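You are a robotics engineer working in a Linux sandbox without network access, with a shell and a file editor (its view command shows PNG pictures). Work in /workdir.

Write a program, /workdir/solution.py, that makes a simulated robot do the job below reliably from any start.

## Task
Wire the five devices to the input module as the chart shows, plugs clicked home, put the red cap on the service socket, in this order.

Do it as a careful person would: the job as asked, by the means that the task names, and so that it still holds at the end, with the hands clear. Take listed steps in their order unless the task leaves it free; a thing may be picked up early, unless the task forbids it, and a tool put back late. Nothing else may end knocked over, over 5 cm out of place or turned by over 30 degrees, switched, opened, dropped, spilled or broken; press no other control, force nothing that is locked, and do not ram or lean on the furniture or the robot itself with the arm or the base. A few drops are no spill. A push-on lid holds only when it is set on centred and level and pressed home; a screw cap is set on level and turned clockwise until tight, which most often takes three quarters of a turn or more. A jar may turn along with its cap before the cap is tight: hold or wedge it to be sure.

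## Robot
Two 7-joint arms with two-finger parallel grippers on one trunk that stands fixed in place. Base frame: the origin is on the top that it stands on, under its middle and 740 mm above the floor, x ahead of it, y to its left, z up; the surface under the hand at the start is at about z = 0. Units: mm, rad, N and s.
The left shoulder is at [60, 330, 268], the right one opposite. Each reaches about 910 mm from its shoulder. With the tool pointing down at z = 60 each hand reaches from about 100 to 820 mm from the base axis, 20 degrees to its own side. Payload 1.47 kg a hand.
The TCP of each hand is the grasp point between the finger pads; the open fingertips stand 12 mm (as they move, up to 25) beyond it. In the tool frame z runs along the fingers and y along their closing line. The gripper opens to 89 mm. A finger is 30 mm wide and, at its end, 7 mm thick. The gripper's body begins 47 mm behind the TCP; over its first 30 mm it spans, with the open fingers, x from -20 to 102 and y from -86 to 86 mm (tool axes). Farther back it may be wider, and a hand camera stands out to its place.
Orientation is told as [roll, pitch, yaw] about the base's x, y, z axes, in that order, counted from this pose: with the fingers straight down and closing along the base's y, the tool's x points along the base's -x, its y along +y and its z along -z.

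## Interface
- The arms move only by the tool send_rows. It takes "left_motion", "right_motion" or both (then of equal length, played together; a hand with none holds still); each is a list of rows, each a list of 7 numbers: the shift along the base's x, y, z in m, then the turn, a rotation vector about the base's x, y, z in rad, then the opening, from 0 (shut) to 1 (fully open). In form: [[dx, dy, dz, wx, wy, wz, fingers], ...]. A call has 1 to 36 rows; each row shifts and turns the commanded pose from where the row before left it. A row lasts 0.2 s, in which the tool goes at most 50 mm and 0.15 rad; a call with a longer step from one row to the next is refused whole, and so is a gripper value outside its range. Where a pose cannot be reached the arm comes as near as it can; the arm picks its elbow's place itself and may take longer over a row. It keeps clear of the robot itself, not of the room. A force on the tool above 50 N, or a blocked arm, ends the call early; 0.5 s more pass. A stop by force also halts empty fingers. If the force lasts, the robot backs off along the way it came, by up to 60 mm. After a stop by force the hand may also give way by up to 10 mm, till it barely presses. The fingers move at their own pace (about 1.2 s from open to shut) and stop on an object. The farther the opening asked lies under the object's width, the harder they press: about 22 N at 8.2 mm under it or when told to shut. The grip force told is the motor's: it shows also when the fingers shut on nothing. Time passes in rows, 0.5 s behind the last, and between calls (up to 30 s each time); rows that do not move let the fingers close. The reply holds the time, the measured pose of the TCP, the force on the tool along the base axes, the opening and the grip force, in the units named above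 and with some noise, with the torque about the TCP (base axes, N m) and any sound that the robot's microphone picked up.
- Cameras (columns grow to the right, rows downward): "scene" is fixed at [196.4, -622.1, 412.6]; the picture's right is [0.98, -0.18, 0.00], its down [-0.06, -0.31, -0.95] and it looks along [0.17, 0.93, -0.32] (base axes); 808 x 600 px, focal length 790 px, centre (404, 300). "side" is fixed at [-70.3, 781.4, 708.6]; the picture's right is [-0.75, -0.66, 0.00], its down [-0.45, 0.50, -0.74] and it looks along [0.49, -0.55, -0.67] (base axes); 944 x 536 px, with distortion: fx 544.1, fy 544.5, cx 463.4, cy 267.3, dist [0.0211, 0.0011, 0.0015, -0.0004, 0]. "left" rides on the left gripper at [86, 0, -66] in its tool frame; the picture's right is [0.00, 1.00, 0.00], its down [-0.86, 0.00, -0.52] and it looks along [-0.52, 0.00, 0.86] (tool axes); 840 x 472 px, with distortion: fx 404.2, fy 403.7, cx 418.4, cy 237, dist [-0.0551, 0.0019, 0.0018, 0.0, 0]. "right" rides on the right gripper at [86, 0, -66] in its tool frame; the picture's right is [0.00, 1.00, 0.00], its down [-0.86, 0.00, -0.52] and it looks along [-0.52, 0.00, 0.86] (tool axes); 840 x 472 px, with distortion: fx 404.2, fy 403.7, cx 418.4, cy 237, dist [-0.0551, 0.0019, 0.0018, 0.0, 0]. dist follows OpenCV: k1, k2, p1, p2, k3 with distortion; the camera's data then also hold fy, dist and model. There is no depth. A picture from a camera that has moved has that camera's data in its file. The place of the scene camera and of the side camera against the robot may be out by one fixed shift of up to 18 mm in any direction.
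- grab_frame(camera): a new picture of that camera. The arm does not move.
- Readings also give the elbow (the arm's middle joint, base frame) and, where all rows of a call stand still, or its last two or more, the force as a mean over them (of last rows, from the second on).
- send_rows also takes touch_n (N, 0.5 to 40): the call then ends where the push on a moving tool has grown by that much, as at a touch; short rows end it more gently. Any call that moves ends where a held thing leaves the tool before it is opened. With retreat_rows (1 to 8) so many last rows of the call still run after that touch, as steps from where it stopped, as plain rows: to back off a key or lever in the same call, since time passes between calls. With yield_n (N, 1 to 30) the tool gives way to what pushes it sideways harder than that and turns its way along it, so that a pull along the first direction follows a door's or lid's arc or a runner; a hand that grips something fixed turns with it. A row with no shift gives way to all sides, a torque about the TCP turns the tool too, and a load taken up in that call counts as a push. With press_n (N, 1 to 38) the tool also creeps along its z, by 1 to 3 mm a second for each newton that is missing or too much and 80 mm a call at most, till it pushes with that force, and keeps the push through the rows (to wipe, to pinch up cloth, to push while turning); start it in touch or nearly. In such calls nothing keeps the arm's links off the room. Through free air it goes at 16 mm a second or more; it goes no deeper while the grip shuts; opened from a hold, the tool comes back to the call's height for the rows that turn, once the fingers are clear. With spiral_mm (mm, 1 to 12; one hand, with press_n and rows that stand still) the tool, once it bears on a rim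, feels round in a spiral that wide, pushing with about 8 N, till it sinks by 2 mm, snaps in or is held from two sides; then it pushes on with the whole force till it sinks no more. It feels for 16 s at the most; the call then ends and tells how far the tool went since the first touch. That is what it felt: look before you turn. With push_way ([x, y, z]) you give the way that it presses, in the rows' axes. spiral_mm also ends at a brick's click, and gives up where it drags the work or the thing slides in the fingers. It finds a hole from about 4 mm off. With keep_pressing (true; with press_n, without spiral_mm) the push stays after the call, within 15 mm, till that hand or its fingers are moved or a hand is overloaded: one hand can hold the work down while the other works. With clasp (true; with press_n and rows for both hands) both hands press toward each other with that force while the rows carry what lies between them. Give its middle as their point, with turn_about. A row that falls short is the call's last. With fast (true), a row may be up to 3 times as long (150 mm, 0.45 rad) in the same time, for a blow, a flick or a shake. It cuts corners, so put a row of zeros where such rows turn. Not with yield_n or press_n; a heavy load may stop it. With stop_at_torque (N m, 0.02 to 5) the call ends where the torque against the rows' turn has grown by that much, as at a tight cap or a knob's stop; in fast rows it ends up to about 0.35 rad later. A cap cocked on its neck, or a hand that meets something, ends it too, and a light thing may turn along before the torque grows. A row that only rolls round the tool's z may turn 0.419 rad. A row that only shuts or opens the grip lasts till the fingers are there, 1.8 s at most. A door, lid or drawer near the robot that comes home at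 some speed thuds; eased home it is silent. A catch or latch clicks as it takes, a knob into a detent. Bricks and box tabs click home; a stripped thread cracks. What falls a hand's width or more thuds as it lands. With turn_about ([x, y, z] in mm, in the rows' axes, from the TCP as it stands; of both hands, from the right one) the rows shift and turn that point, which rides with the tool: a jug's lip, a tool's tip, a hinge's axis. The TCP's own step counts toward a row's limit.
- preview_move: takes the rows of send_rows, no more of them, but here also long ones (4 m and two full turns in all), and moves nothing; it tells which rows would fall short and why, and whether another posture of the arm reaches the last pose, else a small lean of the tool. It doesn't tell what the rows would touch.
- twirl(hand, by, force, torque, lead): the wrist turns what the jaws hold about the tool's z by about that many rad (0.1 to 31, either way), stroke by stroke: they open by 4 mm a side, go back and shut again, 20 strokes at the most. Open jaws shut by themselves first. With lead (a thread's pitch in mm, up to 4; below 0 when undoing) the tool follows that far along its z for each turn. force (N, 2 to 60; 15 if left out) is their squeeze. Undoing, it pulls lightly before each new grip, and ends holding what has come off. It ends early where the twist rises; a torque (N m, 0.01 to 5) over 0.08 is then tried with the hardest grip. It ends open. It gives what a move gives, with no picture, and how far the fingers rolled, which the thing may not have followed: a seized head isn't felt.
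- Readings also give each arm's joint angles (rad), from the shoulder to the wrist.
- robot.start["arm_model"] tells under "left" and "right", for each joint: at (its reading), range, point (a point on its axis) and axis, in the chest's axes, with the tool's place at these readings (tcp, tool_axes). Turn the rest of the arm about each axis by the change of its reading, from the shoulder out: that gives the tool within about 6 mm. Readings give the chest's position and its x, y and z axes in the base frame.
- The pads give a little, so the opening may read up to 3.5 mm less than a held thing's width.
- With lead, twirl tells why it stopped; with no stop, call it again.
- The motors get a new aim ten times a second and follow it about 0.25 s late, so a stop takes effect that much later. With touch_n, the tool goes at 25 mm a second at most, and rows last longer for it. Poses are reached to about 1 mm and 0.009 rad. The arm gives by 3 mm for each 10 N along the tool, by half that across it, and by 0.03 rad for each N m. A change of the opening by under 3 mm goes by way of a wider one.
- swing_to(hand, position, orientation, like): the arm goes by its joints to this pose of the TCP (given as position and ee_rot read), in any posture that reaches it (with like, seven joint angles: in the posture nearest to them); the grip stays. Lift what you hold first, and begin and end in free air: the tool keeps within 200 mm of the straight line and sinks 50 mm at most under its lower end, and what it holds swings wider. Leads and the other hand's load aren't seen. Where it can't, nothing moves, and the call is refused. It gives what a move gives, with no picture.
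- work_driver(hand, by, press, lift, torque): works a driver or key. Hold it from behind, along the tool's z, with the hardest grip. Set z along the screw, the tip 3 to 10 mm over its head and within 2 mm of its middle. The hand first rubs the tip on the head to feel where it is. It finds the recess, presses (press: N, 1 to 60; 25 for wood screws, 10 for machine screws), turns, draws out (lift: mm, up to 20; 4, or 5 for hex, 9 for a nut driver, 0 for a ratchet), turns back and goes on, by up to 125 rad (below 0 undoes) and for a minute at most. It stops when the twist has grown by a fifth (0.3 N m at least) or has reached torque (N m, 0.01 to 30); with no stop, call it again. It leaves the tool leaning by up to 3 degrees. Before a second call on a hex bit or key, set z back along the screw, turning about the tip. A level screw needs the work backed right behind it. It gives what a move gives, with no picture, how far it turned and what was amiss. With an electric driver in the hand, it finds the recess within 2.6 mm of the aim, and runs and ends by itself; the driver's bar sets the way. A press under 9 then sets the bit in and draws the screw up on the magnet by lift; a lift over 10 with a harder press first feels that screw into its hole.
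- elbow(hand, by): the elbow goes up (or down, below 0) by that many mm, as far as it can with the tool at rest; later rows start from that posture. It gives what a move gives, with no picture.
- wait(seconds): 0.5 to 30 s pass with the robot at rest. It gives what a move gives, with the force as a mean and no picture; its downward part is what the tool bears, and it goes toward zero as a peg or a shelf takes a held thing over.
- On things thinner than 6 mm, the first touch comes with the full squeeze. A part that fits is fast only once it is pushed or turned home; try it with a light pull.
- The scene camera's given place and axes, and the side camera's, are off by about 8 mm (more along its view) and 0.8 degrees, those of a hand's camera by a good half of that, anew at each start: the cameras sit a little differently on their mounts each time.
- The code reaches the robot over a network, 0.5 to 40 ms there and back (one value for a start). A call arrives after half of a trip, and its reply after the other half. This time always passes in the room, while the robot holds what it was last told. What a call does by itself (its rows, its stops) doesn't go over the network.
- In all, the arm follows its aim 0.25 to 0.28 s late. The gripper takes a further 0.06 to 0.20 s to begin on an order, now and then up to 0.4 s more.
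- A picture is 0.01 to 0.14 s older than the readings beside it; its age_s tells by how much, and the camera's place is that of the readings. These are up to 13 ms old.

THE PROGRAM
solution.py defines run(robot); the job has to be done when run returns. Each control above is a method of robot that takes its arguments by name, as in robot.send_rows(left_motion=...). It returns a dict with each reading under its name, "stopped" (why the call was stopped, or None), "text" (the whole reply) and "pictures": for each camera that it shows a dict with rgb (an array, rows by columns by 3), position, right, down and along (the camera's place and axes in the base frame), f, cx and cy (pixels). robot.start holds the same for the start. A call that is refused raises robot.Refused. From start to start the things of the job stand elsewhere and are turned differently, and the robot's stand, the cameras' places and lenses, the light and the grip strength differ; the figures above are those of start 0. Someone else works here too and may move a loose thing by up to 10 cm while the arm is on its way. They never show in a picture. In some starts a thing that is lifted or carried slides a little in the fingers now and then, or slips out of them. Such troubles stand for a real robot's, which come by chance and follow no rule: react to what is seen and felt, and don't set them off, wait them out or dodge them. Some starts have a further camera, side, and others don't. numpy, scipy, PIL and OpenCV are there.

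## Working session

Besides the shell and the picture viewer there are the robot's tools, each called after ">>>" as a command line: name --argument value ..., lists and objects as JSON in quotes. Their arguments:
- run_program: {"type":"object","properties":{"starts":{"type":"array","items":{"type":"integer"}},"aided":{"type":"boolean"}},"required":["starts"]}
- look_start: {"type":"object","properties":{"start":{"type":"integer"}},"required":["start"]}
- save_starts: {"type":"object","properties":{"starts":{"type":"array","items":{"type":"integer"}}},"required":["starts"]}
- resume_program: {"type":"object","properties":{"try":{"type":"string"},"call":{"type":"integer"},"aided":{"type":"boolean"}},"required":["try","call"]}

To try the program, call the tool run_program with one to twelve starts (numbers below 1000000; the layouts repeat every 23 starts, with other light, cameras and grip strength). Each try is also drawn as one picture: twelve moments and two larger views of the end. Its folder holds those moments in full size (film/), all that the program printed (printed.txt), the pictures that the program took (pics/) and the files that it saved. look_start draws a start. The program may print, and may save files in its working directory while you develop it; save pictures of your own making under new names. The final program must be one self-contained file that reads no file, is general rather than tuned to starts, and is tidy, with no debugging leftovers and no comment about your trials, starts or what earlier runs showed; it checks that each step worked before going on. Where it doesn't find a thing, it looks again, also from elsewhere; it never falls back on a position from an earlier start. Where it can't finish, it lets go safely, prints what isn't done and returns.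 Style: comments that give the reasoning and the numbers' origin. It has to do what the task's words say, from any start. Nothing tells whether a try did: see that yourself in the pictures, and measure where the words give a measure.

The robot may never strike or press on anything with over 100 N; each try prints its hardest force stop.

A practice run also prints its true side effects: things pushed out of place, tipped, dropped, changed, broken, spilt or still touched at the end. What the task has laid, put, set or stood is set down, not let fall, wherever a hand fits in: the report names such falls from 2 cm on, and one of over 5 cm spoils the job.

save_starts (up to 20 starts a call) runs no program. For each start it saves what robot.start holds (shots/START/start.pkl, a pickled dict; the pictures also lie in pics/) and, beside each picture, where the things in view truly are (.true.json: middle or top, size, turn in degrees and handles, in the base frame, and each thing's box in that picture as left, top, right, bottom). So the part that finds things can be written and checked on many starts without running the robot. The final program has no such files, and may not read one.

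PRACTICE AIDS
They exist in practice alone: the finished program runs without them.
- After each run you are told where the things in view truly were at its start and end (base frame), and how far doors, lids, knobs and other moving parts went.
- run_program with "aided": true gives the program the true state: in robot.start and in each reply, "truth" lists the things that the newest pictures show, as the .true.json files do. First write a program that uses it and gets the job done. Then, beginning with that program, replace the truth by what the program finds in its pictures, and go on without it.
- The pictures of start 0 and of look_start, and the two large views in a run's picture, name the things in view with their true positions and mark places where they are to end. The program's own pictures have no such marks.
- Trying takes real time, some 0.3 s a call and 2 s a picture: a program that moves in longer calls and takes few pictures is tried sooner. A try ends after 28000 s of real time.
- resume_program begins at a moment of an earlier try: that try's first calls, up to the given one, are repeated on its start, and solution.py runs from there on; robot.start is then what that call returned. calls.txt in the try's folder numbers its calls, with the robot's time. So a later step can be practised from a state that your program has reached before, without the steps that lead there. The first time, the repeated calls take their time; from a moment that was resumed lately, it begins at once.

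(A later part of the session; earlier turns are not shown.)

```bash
    return None


OPEN_GAP = 25.0  # 5 mm of play on either side of a plug
TIP_HEIGHT = 1.2  # of the fingertips over the table
HOVER = 52.0  # lifted by this, the fingertips are above all cables


@dataclass
class Grasp:
    pose: Pose
    gap: float
    grip: Plug  # the plug in the tool's frame
    cost: float
    pluggable: bool  # else the plug can only be laid down better


def tip_height(pose):
    return (pose.tcp + finger_points(2 * NUT_R) @ pose.axes.T)[:, 2].min()


def plug_grasps(plug, lead, wired, views):
    """Ways to take this plug, the best first. The views, if any, tell where other leads are.

    The best is by the front of the body, with the pads 6 mm short of the nut's front, so that they
    do not meet the housing, and a tilt of 8 degrees, which keeps the gripper's back off the devices.
    """
    boxes, others = obstacles(wired), set(CHART) - {lead}
    places = {-4: 0, -9: 0.4, -1: 0.3, 8: 3, -45: 7}  # the last is on the cable
    tilts = {8: 0, 2: 0.5, 15: 0.8, 24: 3}
    grasps = []
    for s, tilt, gap, flip in itertools.product(places, tilts, (OPEN_GAP, 20.0), (0, 180)):
        heading = (plug.heading + flip + 180) % 360 - 180
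        if abs(heading) > 115:
            continue
        pose = aim(*plug.at(s), tilt + plug.pitch * (-1 if flip else 1), heading)
        pose = pose.moved((8 - fingertip_reach(2 * NUT_R)) * pose.axes[:, 2])
        pose = pose.moved(min(tip_height(pose) - TIP_HEIGHT, 0) / -pose.axes[2, 2] * pose.axes[:, 2])
        if clearance(pose, gap, obstacles(()), (0, 25, HOVER)) < 1.5:
            continue
        cost = places[s] + tilts[tilt] + 0.7 * (gap < OPEN_GAP) + 5 * bool(flip)
        cost += 14 * ramp(clearance(pose, gap, boxes, (0, 10, 20, 30, 40)), 4, -3)
        if views:
            cost += cable_cost(pose, gap, views, others)
        grasps.append(Grasp(pose, gap, pose.to_tool(plug), cost, -10 < s < 0 and tilt < 20 and not flip))
    return sorted(grasps, key=lambda grasp: grasp.cost)


def cable_cost(pose, gap, views, leads):
    """About 3 for each cable that the fingers would come down on, 1.5 for one between them."""
    tip = fingertip_reach(gap)
    cost = 0
    for weight, across in ((3, (gap / 2, gap / 2 + 10)), (3, (-gap / 2 - 10, -gap / 2)), (1.5, (-gap / 2, gap / 2))):
        sole = pose.tcp + box_points((-16, 16), across, (tip, tip), 2)[::2] @ pose.axes.T
        columns = sole[:, None] + np.arange(1.0, 48, 3)[:, None] * UP
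        # A cable along the whole finger covers 32 x 4.4 mm, which is 35 of these columns.
        cost += weight * min(clutter(views, leads, columns).max(1).sum() / 35, 1.5)
    return cost


def carrying_way(grip, start, place, roll=0):
    """Poses that take a held plug over the wired cables, which are up to 48 mm high, to a place."""
    lane = lambda y, heading: Plug(np.array([LANE_X, y, 57.0]), pointing(heading, 0))
    here = start.from_tool(grip)
    # A plug that hangs in a socket's mouth has to come straight out first.
    out = -20 * here.axis * (here.centre[2] > 25)
    lifted = start.moved(out + (57 - here.centre[2]) * UP)
    way = [start.moved(out), lifted]
    if here.centre[0] > LANE_X - 20:
        way.append(holding(grip, lane(here.centre[1], (here.heading + place.heading) / 2)))
    return way + [holding(grip, lane(place.centre[1], place.heading), roll), holding(grip, place, roll)]


EOF
cat > src/70_job.py <<'EOF'
# ---------------------------------------------------------------- the job

LEAD_OF = {socket: lead for lead, pair in CHART.items() for socket in pair}
NOSE_LENGTH = NOSE - NUT_FRONT
ARM_STIFFNESS = 2.4  # N for each mm that the hand is held back when it pushes a plug


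def backed_off(socket, gap):
    """The plug lined up with its socket, the nose this far before the face."""
    return Plug(seated(socket).at(-NOSE_LENGTH - gap), AHEAD)


class Job:
    def __init__(self, robot):
        self.hands = {name: Hand(robot, name) for name in ("left", "right")}
        self.hand = self.hands["left"]  # the one at work; the other is parked
        self.loose = {lead: [] for lead in CHART}  # plugs as last seen
        self.wired = set()
        self.stacking = set()
        self.setbacks = dict.fromkeys(SOCKET_Y, 0)
        self.cap = None
        self.capped = False

    # ------------------------------------------------------------ arms

    def engage(self, name, posture, ys=()):
        """Put one arm to work in this posture. If it is to reach far across, the other gives way."""
        hand, other = self.hands[name], self.hands["right" if name == "left" else "left"]
        other.park()
        if any(hand.own_side(y) < -170 for y in ys) and other.posture == "inward":
            hand.park()
            other.take_posture("outward")
        hand.take_posture(posture)
        self.hand = hand

    def arm_choices(self, ys):
        """The (arm, posture) that may serve all these places, the likeliest first."""
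        strains = {}
        for (name, hand), posture in itertools.product(self.hands.items(), POSTURES):
            low, high = POSTURES[posture][2]
            own = hand.own_side(np.array(ys))
            beyond = max(low - own.min(), own.max() - high, 0)
            if beyond < 230:
                change = 10 * (hand is not self.hand) + 25 * (posture != hand.posture)
                strains[name, posture] = beyond + change + 0.05 * abs(own.mean() - (low + high) / 2)
        return sorted(strains, key=strains.get)

    def look_over(self, x, y, **options):
        """A stereo pair from above this place; its base runs across the cables."""
        return self.hand.look_down(x, (y - 35, y + 35), **options)

    # ------------------------------------------------------------ what lies where

    def get_bearings(self):
        """Calibrate both hands and take stock, each on its own half of the bench."""
        station = (430, 0, 0, 0)  # only where to start looking: about the middle of the arms' reach
        for hand in self.hands.values():
            hand.park()
        views = []
        for name in self.hands:
            self.engage(name, "inward")
            self.hand.calibrate(station)
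            station = self.hand.calibration[6:10]
            views += self.scan_half()
        self.take_stock(views)

    def scan_half(self, shift=0):
        ys = (10, 130, 250) if self.hand.side > 0 else (-110, -230, -350)
        ys = np.array(ys) + shift
        low, high = POSTURES[self.hand.posture][2]
        own = np.clip(self.hand.own_side(ys), low, high + 40)
        ys = self.hand.side * own - self.hand.calibration[7]
        return self.hand.look_down(-130, ys, 235 + abs(shift), -28)

    def survey(self, shift=0):
        """Look over the whole bench again."""
        views = []
        for name in sorted(self.hands, key=lambda name: name != self.hand.name):
            self.engage(name, "inward")
            views += self.scan_half(shift)
        self.take_stock(views)

    def take_stock(self, views):
        self.loose = {lead: [] for lead in CHART}
        self.update(views)
        self.stacking = find_stacking(views)
        self.cap = find_cap(views)

    def update(self, views):
        """Bring up to date what these pictures show: which plugs are home, and where the others are."""
        for socket in sorted(self.wired):
            out = seating(views, LEAD_OF[socket], socket)
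            if out is not None and out > 3:
                print(f"The plug in {socket} is not home.")
                self.wired.remove(socket)
        for lead, sockets in CHART.items():
            homes = [seated(socket) for socket in sockets if socket in self.wired]
            if len(homes) == 2:
                self.loose[lead] = []
                continue
            seen = [plug for plug in find_plugs(views, lead) if plug.score > 0.45 and plug.centre[0] < -8
                    and all(np.linalg.norm(plug.centre - home.centre) > 20 for home in homes)]
            unseen = [plug for plug in self.loose[lead]
                      if sum(view.shows(plug.centre, 25) for view in views) < 2
                      and all(np.linalg.norm(plug.centre - other.centre) > 40 for other in seen)]
            self.loose[lead] = (seen + unseen)[:2 - len(homes)]

    def assignment(self):
        """The plug for each socket, such that no lead crosses itself; None if a plug is missing."""
        plugs = {socket: seated(socket) for socket in self.wired}
        for lead, sockets in CHART.items():
            free = sorted(set(sockets) - self.wired, key=SOCKET_Y.get)
            if len(self.loose[lead]) < len(free):
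                return None
            plugs.update(zip(free, sorted(self.loose[lead], key=lambda plug: plug.at(-50)[1])))
        return plugs

    def choose_move(self, favourite=None):
        """(socket, plug, STAGED or WIRED) of the best next move."""
        for shift in (0, 40, -40, None):
            plugs = self.assignment()
            if plugs:
                break
            if shift is None:
                raise Trouble("a plug is nowhere to be seen")
            self.survey(shift)
        costs = plan_moves(plugs, self.wired, self.stacking)
        for socket, goal in costs:
            costs[socket, goal] += (0.002 * abs(plugs[socket].centre[1] - self.hand.pose.tcp[1])
                                    + 1.5 * self.setbacks[socket] - 1.5 * (socket == favourite))
        socket, goal = min(costs, key=costs.get)
        return socket, plugs[socket], goal

    def note_move(self, socket, place):
        """Book a plug's move: it is no longer where it was, and lies on top of what it passed over."""
        plugs, lead = self.assignment(), LEAD_OF[socket]
        path = carry_path(plugs[socket], place)
        courses = {name: lead_course(*(plugs[s] for s in pair)) for name, pair in CHART.items()}
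        before = courses.pop(lead)
        after = lead_course(*(place if s == socket else plugs[s] for s in CHART[lead]))
        for other, course in courses.items():
            had, has = len(crossings(before, course)), len(crossings(after, course))
            if not had:
                self.stacking -= {(lead, other), (other, lead)}
            if has > had or len(crossings(path, course)):
                self.stacking.add((lead, other))
        self.loose[lead] = [place if plug is plugs[socket] else plug for plug in self.loose[lead]]

    # ------------------------------------------------------------ moving one plug

    def destinations(self, socket, plug, goal):
        """Where the plug might be taken, the wanted place first, then ever humbler ones."""
        places = [seated(socket)] * (goal == WIRED) + [staged(socket)]
        for share in (0.5, 0):
            y = plug.centre[1] + share * (SOCKET_Y[socket] - plug.centre[1])
            places.append(Plug(np.array([LANE_X, y, NUT_R]), AHEAD))
        places.append(Plug(places[-1].centre, pointing(plug.heading - np.clip(plug.heading, -70, 70), 0)))
        return places

    def first_reachable(self, grasps, socket, place):
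        """The first grasp with which the arm gets the plug to this place."""
        plugging = place.centre[2] == SOCKET_Z
        tried = []
        for grasp in grasps:
            fit = plugging_pose(grasp.grip, socket, self.wired) if plugging and grasp.pluggable else None
            if plugging and not fit or any(np.allclose(grasp.pose.axes, axes) for axes in tried):
                continue
            tried.append(grasp.pose.axes)
            way = carrying_way(grasp.grip, grasp.pose, place, fit[1] if plugging else 0)
            if self.hand.reaches(grasp.pose.at_height(TRAVEL_Z), grasp.pose, *way):
                return grasp
        return None

    def bring_arm(self, socket, plug, goal):
        """Engage an arm that can make this move."""
        grasps = plug_grasps(plug, LEAD_OF[socket], self.wired, [])
        for place in self.destinations(socket, plug, goal):
            if place.centre[2] == SOCKET_Z and not any(grasp.pluggable for grasp in grasps):
                continue
            ys = (plug.centre[1], place.centre[1])
            for name, posture in self.arm_choices(ys):
                self.engage(name, posture, ys)
                if self.first_reachable(grasps, socket, place):
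                    return
        raise Trouble(f"no arm reaches the plug for {socket}")

    def move_a_plug(self):
        socket, plug, goal = self.choose_move()
        try:
            # What the look from above shows may change the plan.
            for _ in range(4):
                self.bring_arm(socket, plug, goal)
                views, looked_at = self.look_over(*plug.centre[:2]), (self.hand, plug)
                self.update(views)
                socket, plug, goal = self.choose_move(socket)
                if self.hand is looked_at[0] and np.linalg.norm(plug.centre - looked_at[1].centre) < 45:
                    break
            self.carry_out(socket, plug, goal, views)
        except (Trouble, self.hand.robot.Refused):
            self.setbacks[socket] += 1
            raise

    def carry_out(self, socket, plug, goal, views):
        lead = LEAD_OF[socket]
        grasps = plug_grasps(plug, lead, self.wired, views)
        for place in self.destinations(socket, plug, goal):
            # A grasp that only allows laying the plug down costs the handling once more.
            fair = [grasp for grasp in grasps if grasp.cost < grasps[0].cost + 3 or place.centre[2] < SOCKET_Z]
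            grasp = self.first_reachable(fair, socket, place)
            if grasp:
                break
        else:
            raise Trouble(f"no way to take the plug for {socket}")
        self.pick(lead, plug, grasp, views)
        self.note_move(socket, place)
        if place.centre[2] == SOCKET_Z:
            self.plug_in(socket, grasp.grip)
            self.loose[lead] = [plug for plug in self.loose[lead] if plug is not place]
        else:
            self.hand.move(*carrying_way(grasp.grip, self.hand.pose, place)[:-1], step=25, settle=0)
            self.put_down(holding(grasp.grip, place))

    def pick(self, lead, plug, grasp, views):
        """Take hold of the plug, after a last look from close by: it may have been moved."""
        hand = self.hand
        hand.travel(grasp.pose.moved(HOVER * UP), gap=grasp.gap)
        view = hand.look()
        now = fit_plug([view, *views], lead, plug, (1, 1, 1, 2, 2))
        if view.shows(now.centre) and edge_match(view, lead, now.centre[None], now.axis[None], 1.5)[0] < 0.3:
            raise Trouble(f"the {lead} plug is no longer where it was")
        pose = grasp.pose.moved((now.centre - plug.centre) * (1, 1, 0))
        hand.move(pose, step=8, settle=0, touch_n=4)
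        if hand.pose.tcp[2] > pose.tcp[2] + 6:
            raise Trouble(f"something is in the fingers' way to the {lead} plug")
        hand.move(gap=0, settle=1)
        width = 2 * (CABLE_R if np.linalg.norm(grasp.grip.centre) > 40 else BODY_R)
        if abs(hand.reading("opening") - width) > 3.6:
            raise Trouble(f"the fingers missed the {lead} plug")
        grasp.grip = hand.pose.to_tool(now)
        grasp.grip.centre[1] = 0  # the pads have centred it

    def put_down(self, pose):
        """Lower the held thing till it or the fingertips are on the table, and let go."""
        pose = pose.moved(max(TIP_HEIGHT - tip_height(pose), 0) * UP)
        self.hand.move(pose.moved(20 * UP), step=20, settle=0)
        self.hand.move(pose, step=6, settle=0, touch_n=4)
        self.let_go(float(self.hand.reading("opening")) + 10)

    def let_go(self, gap):
        hand = self.hand
        hand.move(gap=gap, settle=1)
        out = hand.pose.moved(-35 * hand.pose.axes[:, 2])
        hand.move(out, out.moved(30 * UP - 10 * AHEAD), step=25, settle=0)

    def plug_in(self, socket, grip):
        """Carry the held plug to its socket and push it home."""
        hand, lead = self.hand, LEAD_OF[socket]
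        _, roll = plugging_pose(grip, socket, self.wired) or (None, 0)
        hand.move(*carrying_way(grip, hand.pose, backed_off(socket, 22), roll), step=25)
        for attempt in range(3):
            # The plug may have slid or pitched between the pads, so it is measured before each push.
            held = fit_held_plug(hand.look(), lead, hand.pose.from_tool(grip))
            grip = hand.pose.to_tool(held)
            fit = plugging_pose(grip, socket, self.wired)
            if held.score < 0.5 or not fit or abs(held.pitch) > 25:
                raise Trouble(f"the plug for {socket} sits badly in the fingers")
            home = fit[0]
            short = lambda: home.tcp[0] - hand.pose.tcp[0]
            hand.move(home.moved(-(NOSE_LENGTH + 12) * AHEAD), home.moved(-(NOSE_LENGTH + 3) * AHEAD), step=8)
            # The latch takes at about 15 N, and the aim lies beyond home by what the arm gives.
            reply = hand.move(home.moved(8 * AHEAD), step=4, settle=1, touch_n=20)
            if not heard(reply, "snap") and short() > 2 and attempt:
                reply = hand.move(press_n=20, spiral_mm=4, push_way=(hand.to_base @ AHEAD).tolist())
            if heard(reply, "snap") or short() < 1.2:
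                hand.move(hand.pose.moved(hand.force / ARM_STIFFNESS), settle=1)
                self.let_go(OPEN_GAP)
                self.wired.add(socket)
                return
            hand.move(hand.pose.moved(-10 * AHEAD), home.moved(-(NOSE_LENGTH + 22) * AHEAD), step=8)
        raise Trouble(f"the plug does not go into {socket}")

    def recover(self):
        """After a setback: set down what is held, before the sockets, and get clear."""
        hand = self.hand
        here = hand.pose
        if hand.gap == 0 and hand.reading("opening") > 2:
            if here.tcp[2] > 45:
                back = here.moved(min(LANE_X - here.tcp[0], 0) * AHEAD)
                heading = np.degrees(np.arctan2(-here.axes[1, 0], -here.axes[0, 0]))
                level = aim(*back.tcp, 8, heading)
                hand.move(back, level, step=20, settle=0)
                self.put_down(level.at_height(0))
            else:
                self.let_go(float(hand.reading("opening")) + 10)
        elif here.tcp[2] < TRAVEL_Z - 10:
            hand.move(here.moved(-10 * here.axes[:, 2]), here.at_height(TRAVEL_Z), step=25, settle=0)

    def persist(self, step, done, setbacks):
        """Repeat a step until it is done or has gone wrong so many times."""
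        for _ in range(40):
            if done() or setbacks == 0:
                break
            try:
                step()
            except (Trouble, self.hand.robot.Refused) as trouble:
                print(f"Setback: {trouble}.")
                setbacks -= 1
                for _ in range(3):
                    with contextlib.suppress(Trouble, self.hand.robot.Refused):
                        self.recover()
                        break
        return done()

    def check_wiring(self):
        """Look at every socket from close by; plugs that are not home count as loose again."""
        for y in sorted((245, 25, -280), key=lambda y: abs(y - self.hand.pose.tcp[1])):
            self.engage(*self.arm_choices((y,))[0])
            self.update(self.hand.look_down(-100, (y - 60, y + 60), tilt=-5))

    def wire(self):
        self.move_a_plug()
        if len(self.wired) == len(SOCKET_Y):
            self.check_wiring()

    # ------------------------------------------------------------ the cap

    def pick_cap(self):
        """Take the cap from above and return its middle in the tool's frame."""
        if self.cap is None:
            self.survey(40)
        if self.cap is None:
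            raise Trouble("the cap is nowhere to be seen")
        x, y, _ = self.cap.centre
        self.engage(*self.arm_choices((y, max(y, min(y + 200, 0))))[0])
        hand = self.hand
        views = self.look_over(x, y)
        self.cap = find_cap(views)
        if self.cap is None:
            raise Trouble("the cap is no longer where it was")
        # The fingertips stay 3 mm above the cap's rim, and so above the module in the end.
        gap = 2 * CAP_R + 12
        poses = [aim(*self.cap.centre[:2], fingertip_reach(2 * CAP_R) + 3, 0, heading) for heading in range(-60, 61, 15)]
        cost = lambda pose: (cable_cost(pose, gap, views, CHART) + 2 * (1 + pose.axes[0, 0])
                             + 20 * ramp(clearance(pose, gap, obstacles(self.wired), (0, 20, 40, 80)), 6, 0))
        pose = next((pose for pose in sorted(poses, key=cost) if hand.reaches(pose.at_height(TRAVEL_Z), pose)), None)
        if pose is None:
            raise Trouble("the cap is out of reach")
        hand.travel(pose.moved(HOVER * UP), gap=gap)
        view = hand.look()
        cap = fit_cap([view, *views], self.cap.centre)
        if cap_match(view, cap.centre[None], UP[None], 1.5)[0] < 0.35:
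            raise Trouble("the cap is no longer where it was")
        pose = pose.moved((cap.centre - self.cap.centre) * (1, 1, 0))
        hand.move(pose, step=8, settle=0, touch_n=4)
        if hand.pose.tcp[2] > pose.tcp[2] + 5:
            raise Trouble("something is in the fingers' way to the cap")
        hand.move(gap=0, settle=1)
        if abs(hand.reading("opening") - 2 * CAP_R) > 3.6:
            raise Trouble("the fingers missed the cap")
        grip = hand.pose.to_tool(Plug(np.array([*cap.centre[:2], CAP_HEIGHT / 2]), UP))
        grip.centre[1] = 0
        return grip

    def cap_is_in_the_way(self):
        return self.cap is not None and self.cap.centre[1] > SOCKET_Y["PORTE"] - 45

    def set_cap_aside(self):
        """Stand the cap beyond the last device, where no cable will hang over it."""
        grip = self.pick_cap()
        spot = np.array([-25, SOCKET_Y["PORTE"] - 75, CAP_HEIGHT / 2])
        pose = aim(*(spot - TOOL_DOWN @ grip.centre))
        self.hand.move(self.hand.pose.moved(35 * UP), pose.moved(35 * UP), step=25, settle=0)
        self.put_down(pose)
        self.cap = Plug(spot, UP)

    def put_cap_on(self):
        grip = self.pick_cap()
        hand = self.hand
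        home = SERVICE_TOP + (CAP_HEIGHT / 2 - SERVICE_LENGTH) * UP
        pose = aim(*(home - TOOL_DOWN @ grip.centre))
        # The cap is higher than the lower devices only by way of the lane.
        lane = lambda y: aim(LANE_X, y, TRAVEL_Z)
        hand.move(hand.pose.at_height(120), lane(hand.pose.tcp[1]), lane(0), pose.at_height(TRAVEL_Z), pose.moved(30 * UP), step=30)
        hand.look()
        hand.move(pose.moved((SERVICE_LENGTH + 3) * UP), step=8)
        hand.look()
        reply = hand.move(pose.moved(-6 * UP), step=3, settle=1, touch_n=20)
        hand.look()
        hand.move(hand.pose.moved(hand.force / 3.3), settle=1)
        self.let_go(2 * CAP_R + 12)
        hand.move(aim(-20, 0, 130, 25))
        hand.look()
        hand.move(aim(-40, 60, 130, 35, -30))
        hand.look()
        self.capped = True

    # ------------------------------------------------------------ all of it

    def do(self):
        if not self.persist(self.get_bearings, lambda: any(self.loose.values()), 3):
            return
        self.persist(self.set_cap_aside, lambda: not self.cap_is_in_the_way(), 3)
        if self.persist(self.wire, lambda: len(self.wired) == len(SOCKET_Y), 14):
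            self.persist(self.put_cap_on, lambda: self.capped, 5)

    def finish(self):
        for hand in self.hands.values():
            with contextlib.suppress(Trouble, hand.robot.Refused):
                hand.park()
        undone = [f"the {LEAD_OF[socket]} plug in {socket}" for socket in SOCKET_Y if socket not in self.wired]
        undone += ["the cap on the service socket"] * (not self.capped)
        print("Not done: " + ", ".join(undone) + "." if undone else "All ten plugs are home and the cap is on.")


def run(robot):
    job = Job(robot)
    job.do()
    job.finish()
EOF
sed -i 's/^import functools/import contextlib\nimport functools/' src/10_head.py
cat > dev_tail.py <<'EOF'


# ======== development only ========
import pickle, time, traceback
np.set_printoptions(precision=1, suppress=True, linewidth=200)
LOG = []; CTX = ['start']; DET = open('detail.txt', 'w')
def det(*a): print(*a, file=DET, flush=True)
def _wrap(cls, name, after):
    f = getattr(cls, name)
    def g(self, *a, **k):
        try: r = f(self, *a, **k)
        except Exception as e:
            after(self, a, k, e); raise
        after(self, a, k, r); return r
    setattr(cls, name, g)
def _ctx(cls, name, show=lambda s, *a, **k: ''):
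    f = getattr(cls, name)
    def g(self, *a, **k):
        CTX.append(name); t = show(self, *a, **k); det('>>', name, t)
        if t: print(name, t)
        try: return f(self, *a, **k)
        finally: CTX.pop()
    setattr(cls, name, g)
def _look(self):
    o = self.robot.grab_frame(camera=self.name); c = o['pictures'][self.name]
    LOG.append(dict(hand=self.name, cam={**c, 'rgb': cv2.imencode('.png', c['rgb'])[1]}, opening=float(self.reading('opening')), cal=self.calibration.copy(),
                    tag=CTX[-1], truth=o.get('truth', []), p=self.pose.tcp, R=self.pose.axes))
    det('   pic', len(LOG) - 1, CTX[-1])
    return View(c, float(self.reading('opening')), self.calibration)
Hand.look = _look
def _moved(s, a, k, r):
    ex = [l[:150] for l in s.reply['text'].split('\n') if not l.startswith(('left_', 'right_', 'clock', 'chest', 'left joints', 'right joints'))]
    det('  ', s.name[0], s.reply['clock'], s.pose.tcp, 'e', s.pose.tcp - a[-1].tcp if a else '', 'f', s.force, 'o', s.reading('opening'), {q: k[q] for q in k if q.endswith(('_n', '_mm'))} or '', ex or '')
    if any('heard' in l and 'snap' not in l for l in ex): print('   ', s.reply['clock'], CTX[-1], [l for l in ex if 'heard' in l])
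_wrap(Hand, 'move', _moved)
_wrap(Hand, 'reaches', lambda s, a, k, r: r is True or det('   unreachable', s.name, s.posture, a[1 % len(a)].tcp, a[-1].tcp))
_wrap(Hand, 'calibrate', lambda s, a, k, r: print('cal', s.name, s.calibration))
P = lambda p: f"({p.centre[0]:.0f},{p.centre[1]:.0f},{p.centre[2]:.0f} h{p.heading:.0f} p{p.pitch:.0f} s{p.score:.2f})"
_wrap(Job, 'update', lambda s, a, k, r: det('   loose', {l[:3]: ' '.join(map(P, v)) for l, v in s.loose.items() if v}))
_wrap(Job, 'take_stock', lambda s, a, k, r: print('stock', sum(map(len, s.loose.values())), s.stacking, s.cap and P(s.cap)))
_wrap(Job, 'choose_move', lambda s, a, k, r: det('   choice', r if isinstance(r, Exception) else (r[0], P(r[1]), r[2])))
for n in ('put_down', 'plug_in', 'recover', 'check_wiring', 'pick_cap', 'set_cap_aside', 'put_cap_on', 'scan_half', 'look_over', 'bring_arm'): _ctx(Job, n)
_ctx(Hand, 'calibrate')
_ctx(Job, 'carry_out', lambda s, so, p, g, v: f"{s.hand.reply['clock']:.0f}s #{len(LOG)} {s.hand.name[0]}{s.hand.posture[0]} {LEAD_OF[so]} {so} {P(p)} {'STAGE' if g == STAGED else ''}")
_ctx(Job, 'pick', lambda s, l, p, g, v: '' if g.cost < 1 else f"   cost {g.cost:.1f} gap {g.gap} {P(g.grip)}")
def _fn(name, after):
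    f = globals()[name]
    def g(*a, **k):
        r = f(*a, **k); after(a, r); return r
    globals()[name] = g
def _held(a, r):
    d = r.at(NOSE) - a[2].at(NOSE); t = f"   held {P(r)} nose moved {d}"; det(t)
    if np.abs(d).max() > 2.5: print(t)
_fn('fit_held_plug', _held)
_fn('seating', lambda a, r: r is not None and det('   seating', a[2], r))
_run = run
def run(robot):
    t = time.process_time()
    try: _run(robot)
    except Exception: print(traceback.format_exc()[-900:])
    finally:
        pickle.dump(LOG, open('log.pkl', 'wb')); print('cpu', round(time.process_time() - t))
EOF
cat > build.sh <<'EOF'
#!/bin/sh
cd /workdir; cat src/*.py > solution.py
[ "$1" = final ] || cat dev_tail.py >> solution.py
python3 -m py_compile solution.py
EOF
chmod +x build.sh; ./build.sh; python3 -m pyflakes solution.py 2>&1 | head
```

```text
006_start1 left over [0.27, -0.31, -0.57] [0.16, 0.1, 0.1] [0.04, -0.02, -0.08] [0.04, 0.04, 0.02]
006_start1 left carried [0.29, -0.28, -0.25] [0.35, 0.2, 0.13] [-0.02, -0.03, -0.09] [0.05, 0.04, 0.04]
006_start1 left grasp [0.3, -0.28, -0.35] [0.37, 0.18, 0.13] [0.01, 0.0, -0.1] [0.01, 0.05, 0.04]
006_start1 right over [1.29, 0.51, -0.29] [0.12, 0.12, 0.14] [0.03, -0.02, -0.07] [0.03, 0.03, 0.02]
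006_start1 right carried [1.29, 0.53, -0.58] [0.13, 0.17, 0.21] [-0.01, -0.03, -0.09] [0.05, 0.03, 0.03]
006_start1 right grasp [1.03, 0.63, -0.63] [0.36, 0.37, 0.19] [-0.0, -0.03, -0.09] [0.04, 0.04, 0.04]
006_start10 left over [1.61, 0.26, 0.27] [0.09, 0.15, 0.05] [0.06, 0.01, 0.0] [0.05, 0.04, 0.02]
006_start10 left carried [1.37, 0.36, 0.04] [0.17, 0.14, 0.08] [0.02, 0.0, -0.05] [0.04, 0.02, 0.03]
006_start10 left grasp [1.48, 0.23, 0.3] [0.12, 0.05, 0.06] [0.02, 0.01, -0.02] [0.03, 0.04, 0.04]
006_start10 right over [-0.08, -0.49, -0.6] [0.18, 0.15, 0.16] [0.04, 0.02, -0.01] [0.04, 0.03, 0.04]
006_start10 right carried [-0.22, -0.39, -0.41] [0.15, 0.16, 0.11] [0.06, 0.01, -0.04] [0.04, 0.03, 0.04]
006_start10 right grasp [-0.28, -0.05, -0.38] [0.15, 0.38, 0.09] [0.0, 0.01, -0.04] [0.04, 0.03, 0.03]
python3.13: No module named pyflakes
```

```bash
cd /workdir && wc -l src/*.py dev_tail.py && cat src/10_head.py src/20_view.py
```

```text
  100 src/10_head.py
  244 src/20_view.py
  236 src/30_find.py
  111 src/40_plan.py
  188 src/50_hand.py
  130 src/60_grasp.py
  418 src/70_job.py
   62 dev_tail.py
 1489 total
"""Wire five devices to the input module as the chart shows, then cap the service socket.

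Each hand first finds the row of sockets and calibrates its camera on them. All further work
is done in the station's frame: origin on the table under socket X3, x into the sockets, y to
the left along the row, z up. Units are mm and N; angles are degrees unless they are joints.
"""
import contextlib
import functools
import itertools
from dataclasses import dataclass

import cv2
import numpy as np
from scipy.optimize import least_squares
from scipy.spatial.transform import Rotation

# ---------------------------------------------------------------- the job and its parts

# The wiring chart: each lead with its socket on the module and its device.
CHART = {
    "yellow": ("X1", "RIDEAU"),
    "orange": ("X2", "VOYANT"),
    "purple": ("X3", "CAPTEUR"),
    "black": ("X4", "CAMERA"),
    "blue": ("X5", "PORTE"),
}

# The module and the devices are screwed down in one row with their faces flush. Their
# measures were triangulated from hand-camera pictures; where the row stands is found anew.
SOCKET_Y = {"RIDEAU": 290, "CAPTEUR": 200, "X1": 100, "X2": 50, "X3": 0, "X4": -50, "X5": -100,
            "VOYANT": -190, "CAMERA": -270, "PORTE": -350}
SOCKET_Z = 46.0
HOLE_R = 4.6
HOUSINGS = (  # middle y, half width, height; all are about 46 deep
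    (290, 18, 208), (200, 17, 119), (0, 131, 87), (-190, 20, 137), (-270, 23, 122), (-350, 17, 110))
HOUSING_DEPTH = 46
FOOT_MARGIN = (4, 15, 4)  # the foot plates: how far they stand out ahead and sideways, their height
SERVICE_TOP = np.array([22.0, 0.0, 95.0])
SERVICE_LENGTH = 10.0

# A plug is a solid of revolution. Places along its axis count from its middle toward the nose.
TAIL, NECK, SHOULDER, NUT, NUT_FRONT, NOSE = -28.5, -19.5, -15.5, 5.5, 17.5, 28.5
TAIL_R, NECK_R, BODY_R, NUT_R, NOSE_R, CABLE_R = 3.3, 4.2, 7.25, 7.5, 4.4, 2.2
CABLE_LENGTH = 355.0
CAP_R, CAP_HEIGHT = 10.0, 15.0

# Colours, after the table's is scaled to TABLE_RGB: the hue, how far it may stray, and the
# saturation of a pixel that is half plastic and half table, which is where an edge lies.
TABLE_RGB = np.array([0.88, 1.0, 0.86], np.float32)
HUES = {"red": (2, 11, 0.5), "orange": (22, 11, 0.56), "yellow": (46, 13, 0.58),
        "blue": (218, 20, 0.44), "purple": (280, 30, 0.3)}

AHEAD, LEFT, UP = np.eye(3)


class Trouble(Exception):
    """A step did not work out; the caller may try it afresh."""


def unit(v):
    return v / np.linalg.norm(v, axis=-1, keepdims=True)


def turn(axis, degrees):
    return Rotation.from_rotvec(np.radians(degrees) * np.asarray(axis, float)).as_matrix()


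def ramp(value, zero, one):
    return np.clip((value - zero) / (one - zero), 0, 1)


def socket_point(name):
    return np.array([0.0, SOCKET_Y[name], SOCKET_Z])


@dataclass
class Plug:
    """Where a plug is: its middle and the unit vector toward its nose."""
    centre: np.ndarray
    axis: np.ndarray
    score: float = 0.0

    @property
    def heading(self):
        return np.degrees(np.arctan2(self.axis[1], self.axis[0]))

    @property
    def pitch(self):
        """Above zero with the nose up."""
        return np.degrees(np.arcsin(self.axis[2]))

    def at(self, s):
        return self.centre + s * self.axis


def seated(socket):
    """A plug that is home has its nut against the face."""
    return Plug(socket_point(socket) - NUT_FRONT * AHEAD, AHEAD)


# ---------------------------------------------------------------- pictures

CAMERA_IN_TOOL = np.array([86.0, 0.0, -66.0])
CAMERA_AXES_IN_TOOL = turn(LEFT, -31.16) @ turn(UP, 90)  # columns: right, down, along
OWN, BLACK, DIM, OPEN = range(4)  # layers: a lead's colour, black, not metal, not behind a finger


def box_corners(xs, ys, zs):
    return np.array(list(itertools.product(xs, ys, zs)), float)


class View:
    """A hand camera's picture with the camera's corrected place in the station's frame."""

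    def __init__(self, picture, gap, calibration):
        self.rgb = picture["rgb"].astype(np.float32)
        self.gap = gap
        self.focal = np.array([picture["f"], picture.get("fy", picture["f"])])
        self.middle = np.array([picture["cx"], picture["cy"]])
        self.dist = np.array(picture.get("dist", np.zeros(5)), float)
        self.told_eye = np.array(picture["position"], float)
        axes = np.array([picture["right"], picture["down"], picture["along"]]).T
        self.told_axes = Rotation.from_matrix(axes).as_matrix()
        self.maps = {}
        self.place(calibration)

    def place(self, calibration):
        """Apply a calibration: mount shift (3), mount turn (3), station origin (3), station yaw."""
        to_station = turn(UP, -calibration[9])
        told_eye = to_station @ (self.told_eye - calibration[6:9])
        told_axes = to_station @ self.told_axes
        self.eye = told_eye + told_axes @ calibration[:3]
        self.axes = told_axes @ turn(calibration[3:6], 1)
        self.tool_axes = told_axes @ CAMERA_AXES_IN_TOOL.T
        self.tcp = told_eye - self.tool_axes @ CAMERA_IN_TOOL

    def project(self, points):
        q = (points - self.eye) @ self.axes
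        depth = np.maximum(q[..., 2], 1.0)
        # The lens model folds back far outside the picture, so such points are held off it.
        x, y = np.clip(q[..., 0] / depth, -2, 2), np.clip(q[..., 1] / depth, -1.2, 1.2)
        k1, k2, p1, p2, k3 = self.dist
        r2 = x * x + y * y
        radial = 1 + r2 * (k1 + r2 * (k2 + r2 * k3))
        bent = np.stack([x * radial + 2 * p1 * x * y + p2 * (r2 + 2 * x * x),
                         y * radial + p1 * (r2 + 2 * y * y) + 2 * p2 * x * y], -1)
        return bent * self.focal + self.middle

    def sample(self, image, points):
        """The image's values where these points appear; zero outside the picture."""
        pixels = self.project(points).astype(np.float32)
        grid = pixels.reshape(-1, pixels.shape[-2], 2)
        values = cv2.remap(image, grid, None, cv2.INTER_LINEAR)
        return values.reshape(points.shape[:-1] + image.shape[2:])

    def slide_to_height(self, point, z):
        """The point at height z that hides, or is hidden by, the given one."""
        return self.eye + (point - self.eye) * (z - self.eye[2]) / (point[2] - self.eye[2])

    def outline(self, corners, margin=0):
        """Mask of the picture that a convex solid covers."""
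        mask = np.zeros(self.rgb.shape[:2], np.uint8)
        hull = cv2.convexHull(self.project(corners).round().astype(np.int32))
        cv2.fillConvexPoly(mask, hull, 1)
        if margin:
            cv2.polylines(mask, [hull], True, 1, 2 * margin)
        return mask > 0

    def open_view(self):
        """1 where the hand's own fingers do not hide the scene."""
        hidden = np.zeros(self.rgb.shape[:2], bool)
        tip = fingertip_reach(self.gap)
        for side in (-1, 1):
            inner = self.gap / 2 - 1
            pad = box_corners((-16, 16), (side * inner, side * (inner + 12)), (tip, tip - 40))
            link = box_corners((-15, 15), (side * inner, side * (inner + 24)), (tip - 33, tip - 70))
            for part in (pad, link):
                hidden |= self.outline(self.tcp + part @ self.tool_axes.T, 3)
        return (~hidden).astype(np.float32)

    def open_table(self):
        """1 where neither the fingers nor the housings, which share the leads' colours, show."""
        hidden = self.open_view == 0
        for y, half, height in HOUSINGS:
            for z in range(0, height, 30):  # in slices, as the lens bends long edges
                for edge in np.arange(y - half, y + half, 45):
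                    hidden |= self.outline(box_corners(
                        (0, HOUSING_DEPTH), (edge, min(edge + 45, y + half)), (z, min(z + 30, height))), 1)
        return (~hidden).astype(np.float32)

    def grey(self):
        return self.rgb.mean(2)

    def balanced(self):
        """The picture scaled so that the green table top has the colour TABLE_RGB."""
        red, green, blue = self.rgb[::4, ::4].reshape(-1, 3).T
        table = (green > 1.02 * red) & (green > 1.05 * blue) & (green > 50)
        if table.sum() < 200:
            raise Trouble("the table is not in the picture")
        return self.rgb * TABLE_RGB / np.float32([np.median(c[table]) for c in (red, green, blue)])

    def hsv(self):
        return cv2.split(cv2.cvtColor(cv2.GaussianBlur(self.balanced, (0, 0), 0.6), cv2.COLOR_RGB2HSV))

    def colour(self, name):
        """How much each pixel looks like this colour, from 0 to 1."""
        if name not in self.maps:
            hue, saturation, value = self.hsv
            if name == "black":
                # Black plastic has about 0.3 of the table's brightness. Shadows can be nearly as
                # dark, but keep the table's excess of green, 0.13.
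                red, green, blue = cv2.split(cv2.GaussianBlur(self.balanced, (0, 0), 0.8))
                greenness = (green - (red + blue) / 2) / (green + 0.05)
                likeness = (ramp(value, 0.8, 0.36) * ramp(greenness, 0.11, 0.055)
                            * ramp(saturation * value, 0.17, 0.1))
            else:
                middle, stray, edge = HUES[name]
                off = np.abs((hue - middle + 180) % 360 - 180)
                likeness = (ramp(off, 1.3 * stray, 0.8 * stray)
                            * ramp(saturation * value / (value + 0.02), edge - 0.19, edge + 0.19))
            self.maps[name] = likeness.astype(np.float32)
        return self.maps[name]

    def layers(self, lead):
        """The maps OWN, BLACK, DIM and OPEN, stacked for one look-up."""
        if (lead, "layers") not in self.maps:
            dim = ramp(self.balanced.min(2), 0.55, 0.1)  # any plastic, as against the bright nut
            self.maps[lead, "layers"] = np.dstack([self.colour(lead), self.colour("black"), dim, self.open_view])
        return self.maps[lead, "layers"]

    def shows(self, point, margin=12):
        """Whether the point and its surroundings are in the picture, clear of the fingers."""
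        around = point + box_corners((-margin, margin), (-margin, margin), (0,))
        return self.sample(self.open_view, around).mean() > 0.7


def fingertip_reach(gap):
    """How far the fingertips stand beyond the TCP; the fingers swing forward as they shut."""
    return 24.5 - 12.5 * (gap / 89) ** 2.3


def plane_grid(origin, along_rows, rows, along_columns, columns):
    return (np.asarray(origin, float) + np.asarray(rows)[:, None, None] * along_rows
            + np.asarray(columns)[None, :, None] * along_columns)


def peaks(response, floor, spacing):
    """Rows and columns of the local maxima above a floor, the strongest first."""
    top = cv2.dilate(response, np.ones((2 * spacing + 1, 2 * spacing + 1), np.uint8))
    rows, columns = np.nonzero((response >= top) & (response > floor))
    found = []
    for k in np.argsort(-response[rows, columns]):
        if all(max(abs(rows[k] - r), abs(columns[k] - c)) > spacing for r, c in found):
            found.append((rows[k], columns[k]))
    return found


# ---------------------------------------------------------------- sockets and calibration

def hole_contrast(view, points):
    """How much brighter than a point of the face its rim is, in the rim's darkest direction."""
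    angles = np.radians(np.arange(0, 360, 45))[:, None]
    around = np.cos(angles) * LEFT + np.sin(angles) * UP
    at = lambda radius: np.array([view.sample(view.grey, points + radius * a) for a in around])
    inside = at(2.3).mean(0)
    rim = np.maximum(at(5.3), at(6.5)).min(0)
    seen = np.min([view.sample(view.open_view, points + 7 * a) for a in around], 0)
    return (seen * (rim - inside) / (rim + inside + 10)).astype(np.float32)


def centre_hole(view, point):
    """The middle of the hole near this point of the face, from a circle fitted to its edge."""
    angles = np.radians(np.arange(0, 360, 15))
    around = np.cos(angles)[:, None] * LEFT + np.sin(angles)[:, None] * UP
    radii = np.arange(2.8, 6.5, 0.1)
    terms = np.c_[around[:, 1:], np.ones(len(angles))]
    for _ in range(3):
        profile = view.sample(view.grey, point + around[:, None] * radii[:, None])
        edge = radii[np.gradient(cv2.blur(profile, (7, 1)), axis=1).argmax(1)]
        dy, dz, radius = fit = np.linalg.lstsq(terms, edge, rcond=None)[0]
        point = point + dy * LEFT + dz * UP
    is_round = np.std(edge - terms @ fit) < 0.35 and abs(radius - HOLE_R) < 0.8
    return point if is_round else None


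def find_hole(view, socket, reach):
    """Where this socket's hole shows on the face, if it does within reach of its expected place."""
    offsets = np.arange(-reach, reach + 0.1, 0.5)
    grid = plane_grid(socket_point(socket), UP, offsets, LEFT, offsets)
    contrast = hole_contrast(view, grid)
    best = np.unravel_index(contrast.argmax(), contrast.shape)
    return centre_hole(view, grid[best]) if contrast[best] > 0.12 else None


def match_socket_row(view):
    """Shift and yaw that lay the row of sockets on the holes seen, or None.

    The view's frame need only be roughly the station's: holes are sought on a wide band of its
    face plane and then slid along their rays to the known height of the sockets.
    """
    grid = plane_grid((0, 0, 0), UP, np.arange(-20.0, 110), LEFT, np.arange(-600.0, 600))
    found = peaks(hole_contrast(view, grid), 0.15, 6)[:30]
    holes = np.array([complex(*view.slide_to_height(grid[k], SOCKET_Z)[:2]) for k in found])
    row = 1j * np.array(list(SOCKET_Y.values()))
    best_count, best = 5.5, None  # the module's five holes alone would match one place off, too
    for a, b in itertools.permutations(holes, 2):
        for u, v in itertools.combinations(row, 2):
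            factor = (a - b) / (u - v)
            if abs(abs(factor) - 1) < 0.08 and abs(np.angle(factor)) < 0.3:
                misses = np.abs(a + factor * (row - u) - holes[:, None]).min(0)
                count = ramp(misses, 8, 3).sum()
                if count > best_count:
                    best_count, best = count, (a - factor * u, np.degrees(np.angle(factor)))
    return None if best is None else (np.array([best[0].real, best[0].imag, 0]), best[1])


def adjust(calibration, sightings):
    """Camera mount and station place that best explain all holes seen, with the rms in px."""
    def misses(guess):
        out = []
        for view, points, pixels in sightings:
            view.place(guess)
            out.append((view.project(points) - pixels).ravel())
        # Weak priors, for 0.3 px of noise: mounts are off by about 5 mm and 0.5 degrees, and
        # the station stands on the robot's own top.
        return np.concatenate(out + [guess[:3] * 0.3 / 5, guess[3:6] * 0.3 / 0.5, guess[8:9] * 0.3 / 0.5])

    fit = least_squares(misses, calibration, loss="soft_l1", f_scale=0.5)
    return fit.x, np.sqrt(np.mean(misses(fit.x) ** 2))


def sight_sockets(view, reach):
    """(view, points, pixels) of the holes that show, for adjust()."""
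    holes = {name: find_hole(view, name, reach) for name in SOCKET_Y}
    names = [name for name in holes if holes[name] is not None]
    return (view, np.array([socket_point(name) for name in names]).reshape(-1, 3),
            view.project(np.array([holes[name] for name in names]).reshape(-1, 3)))
```

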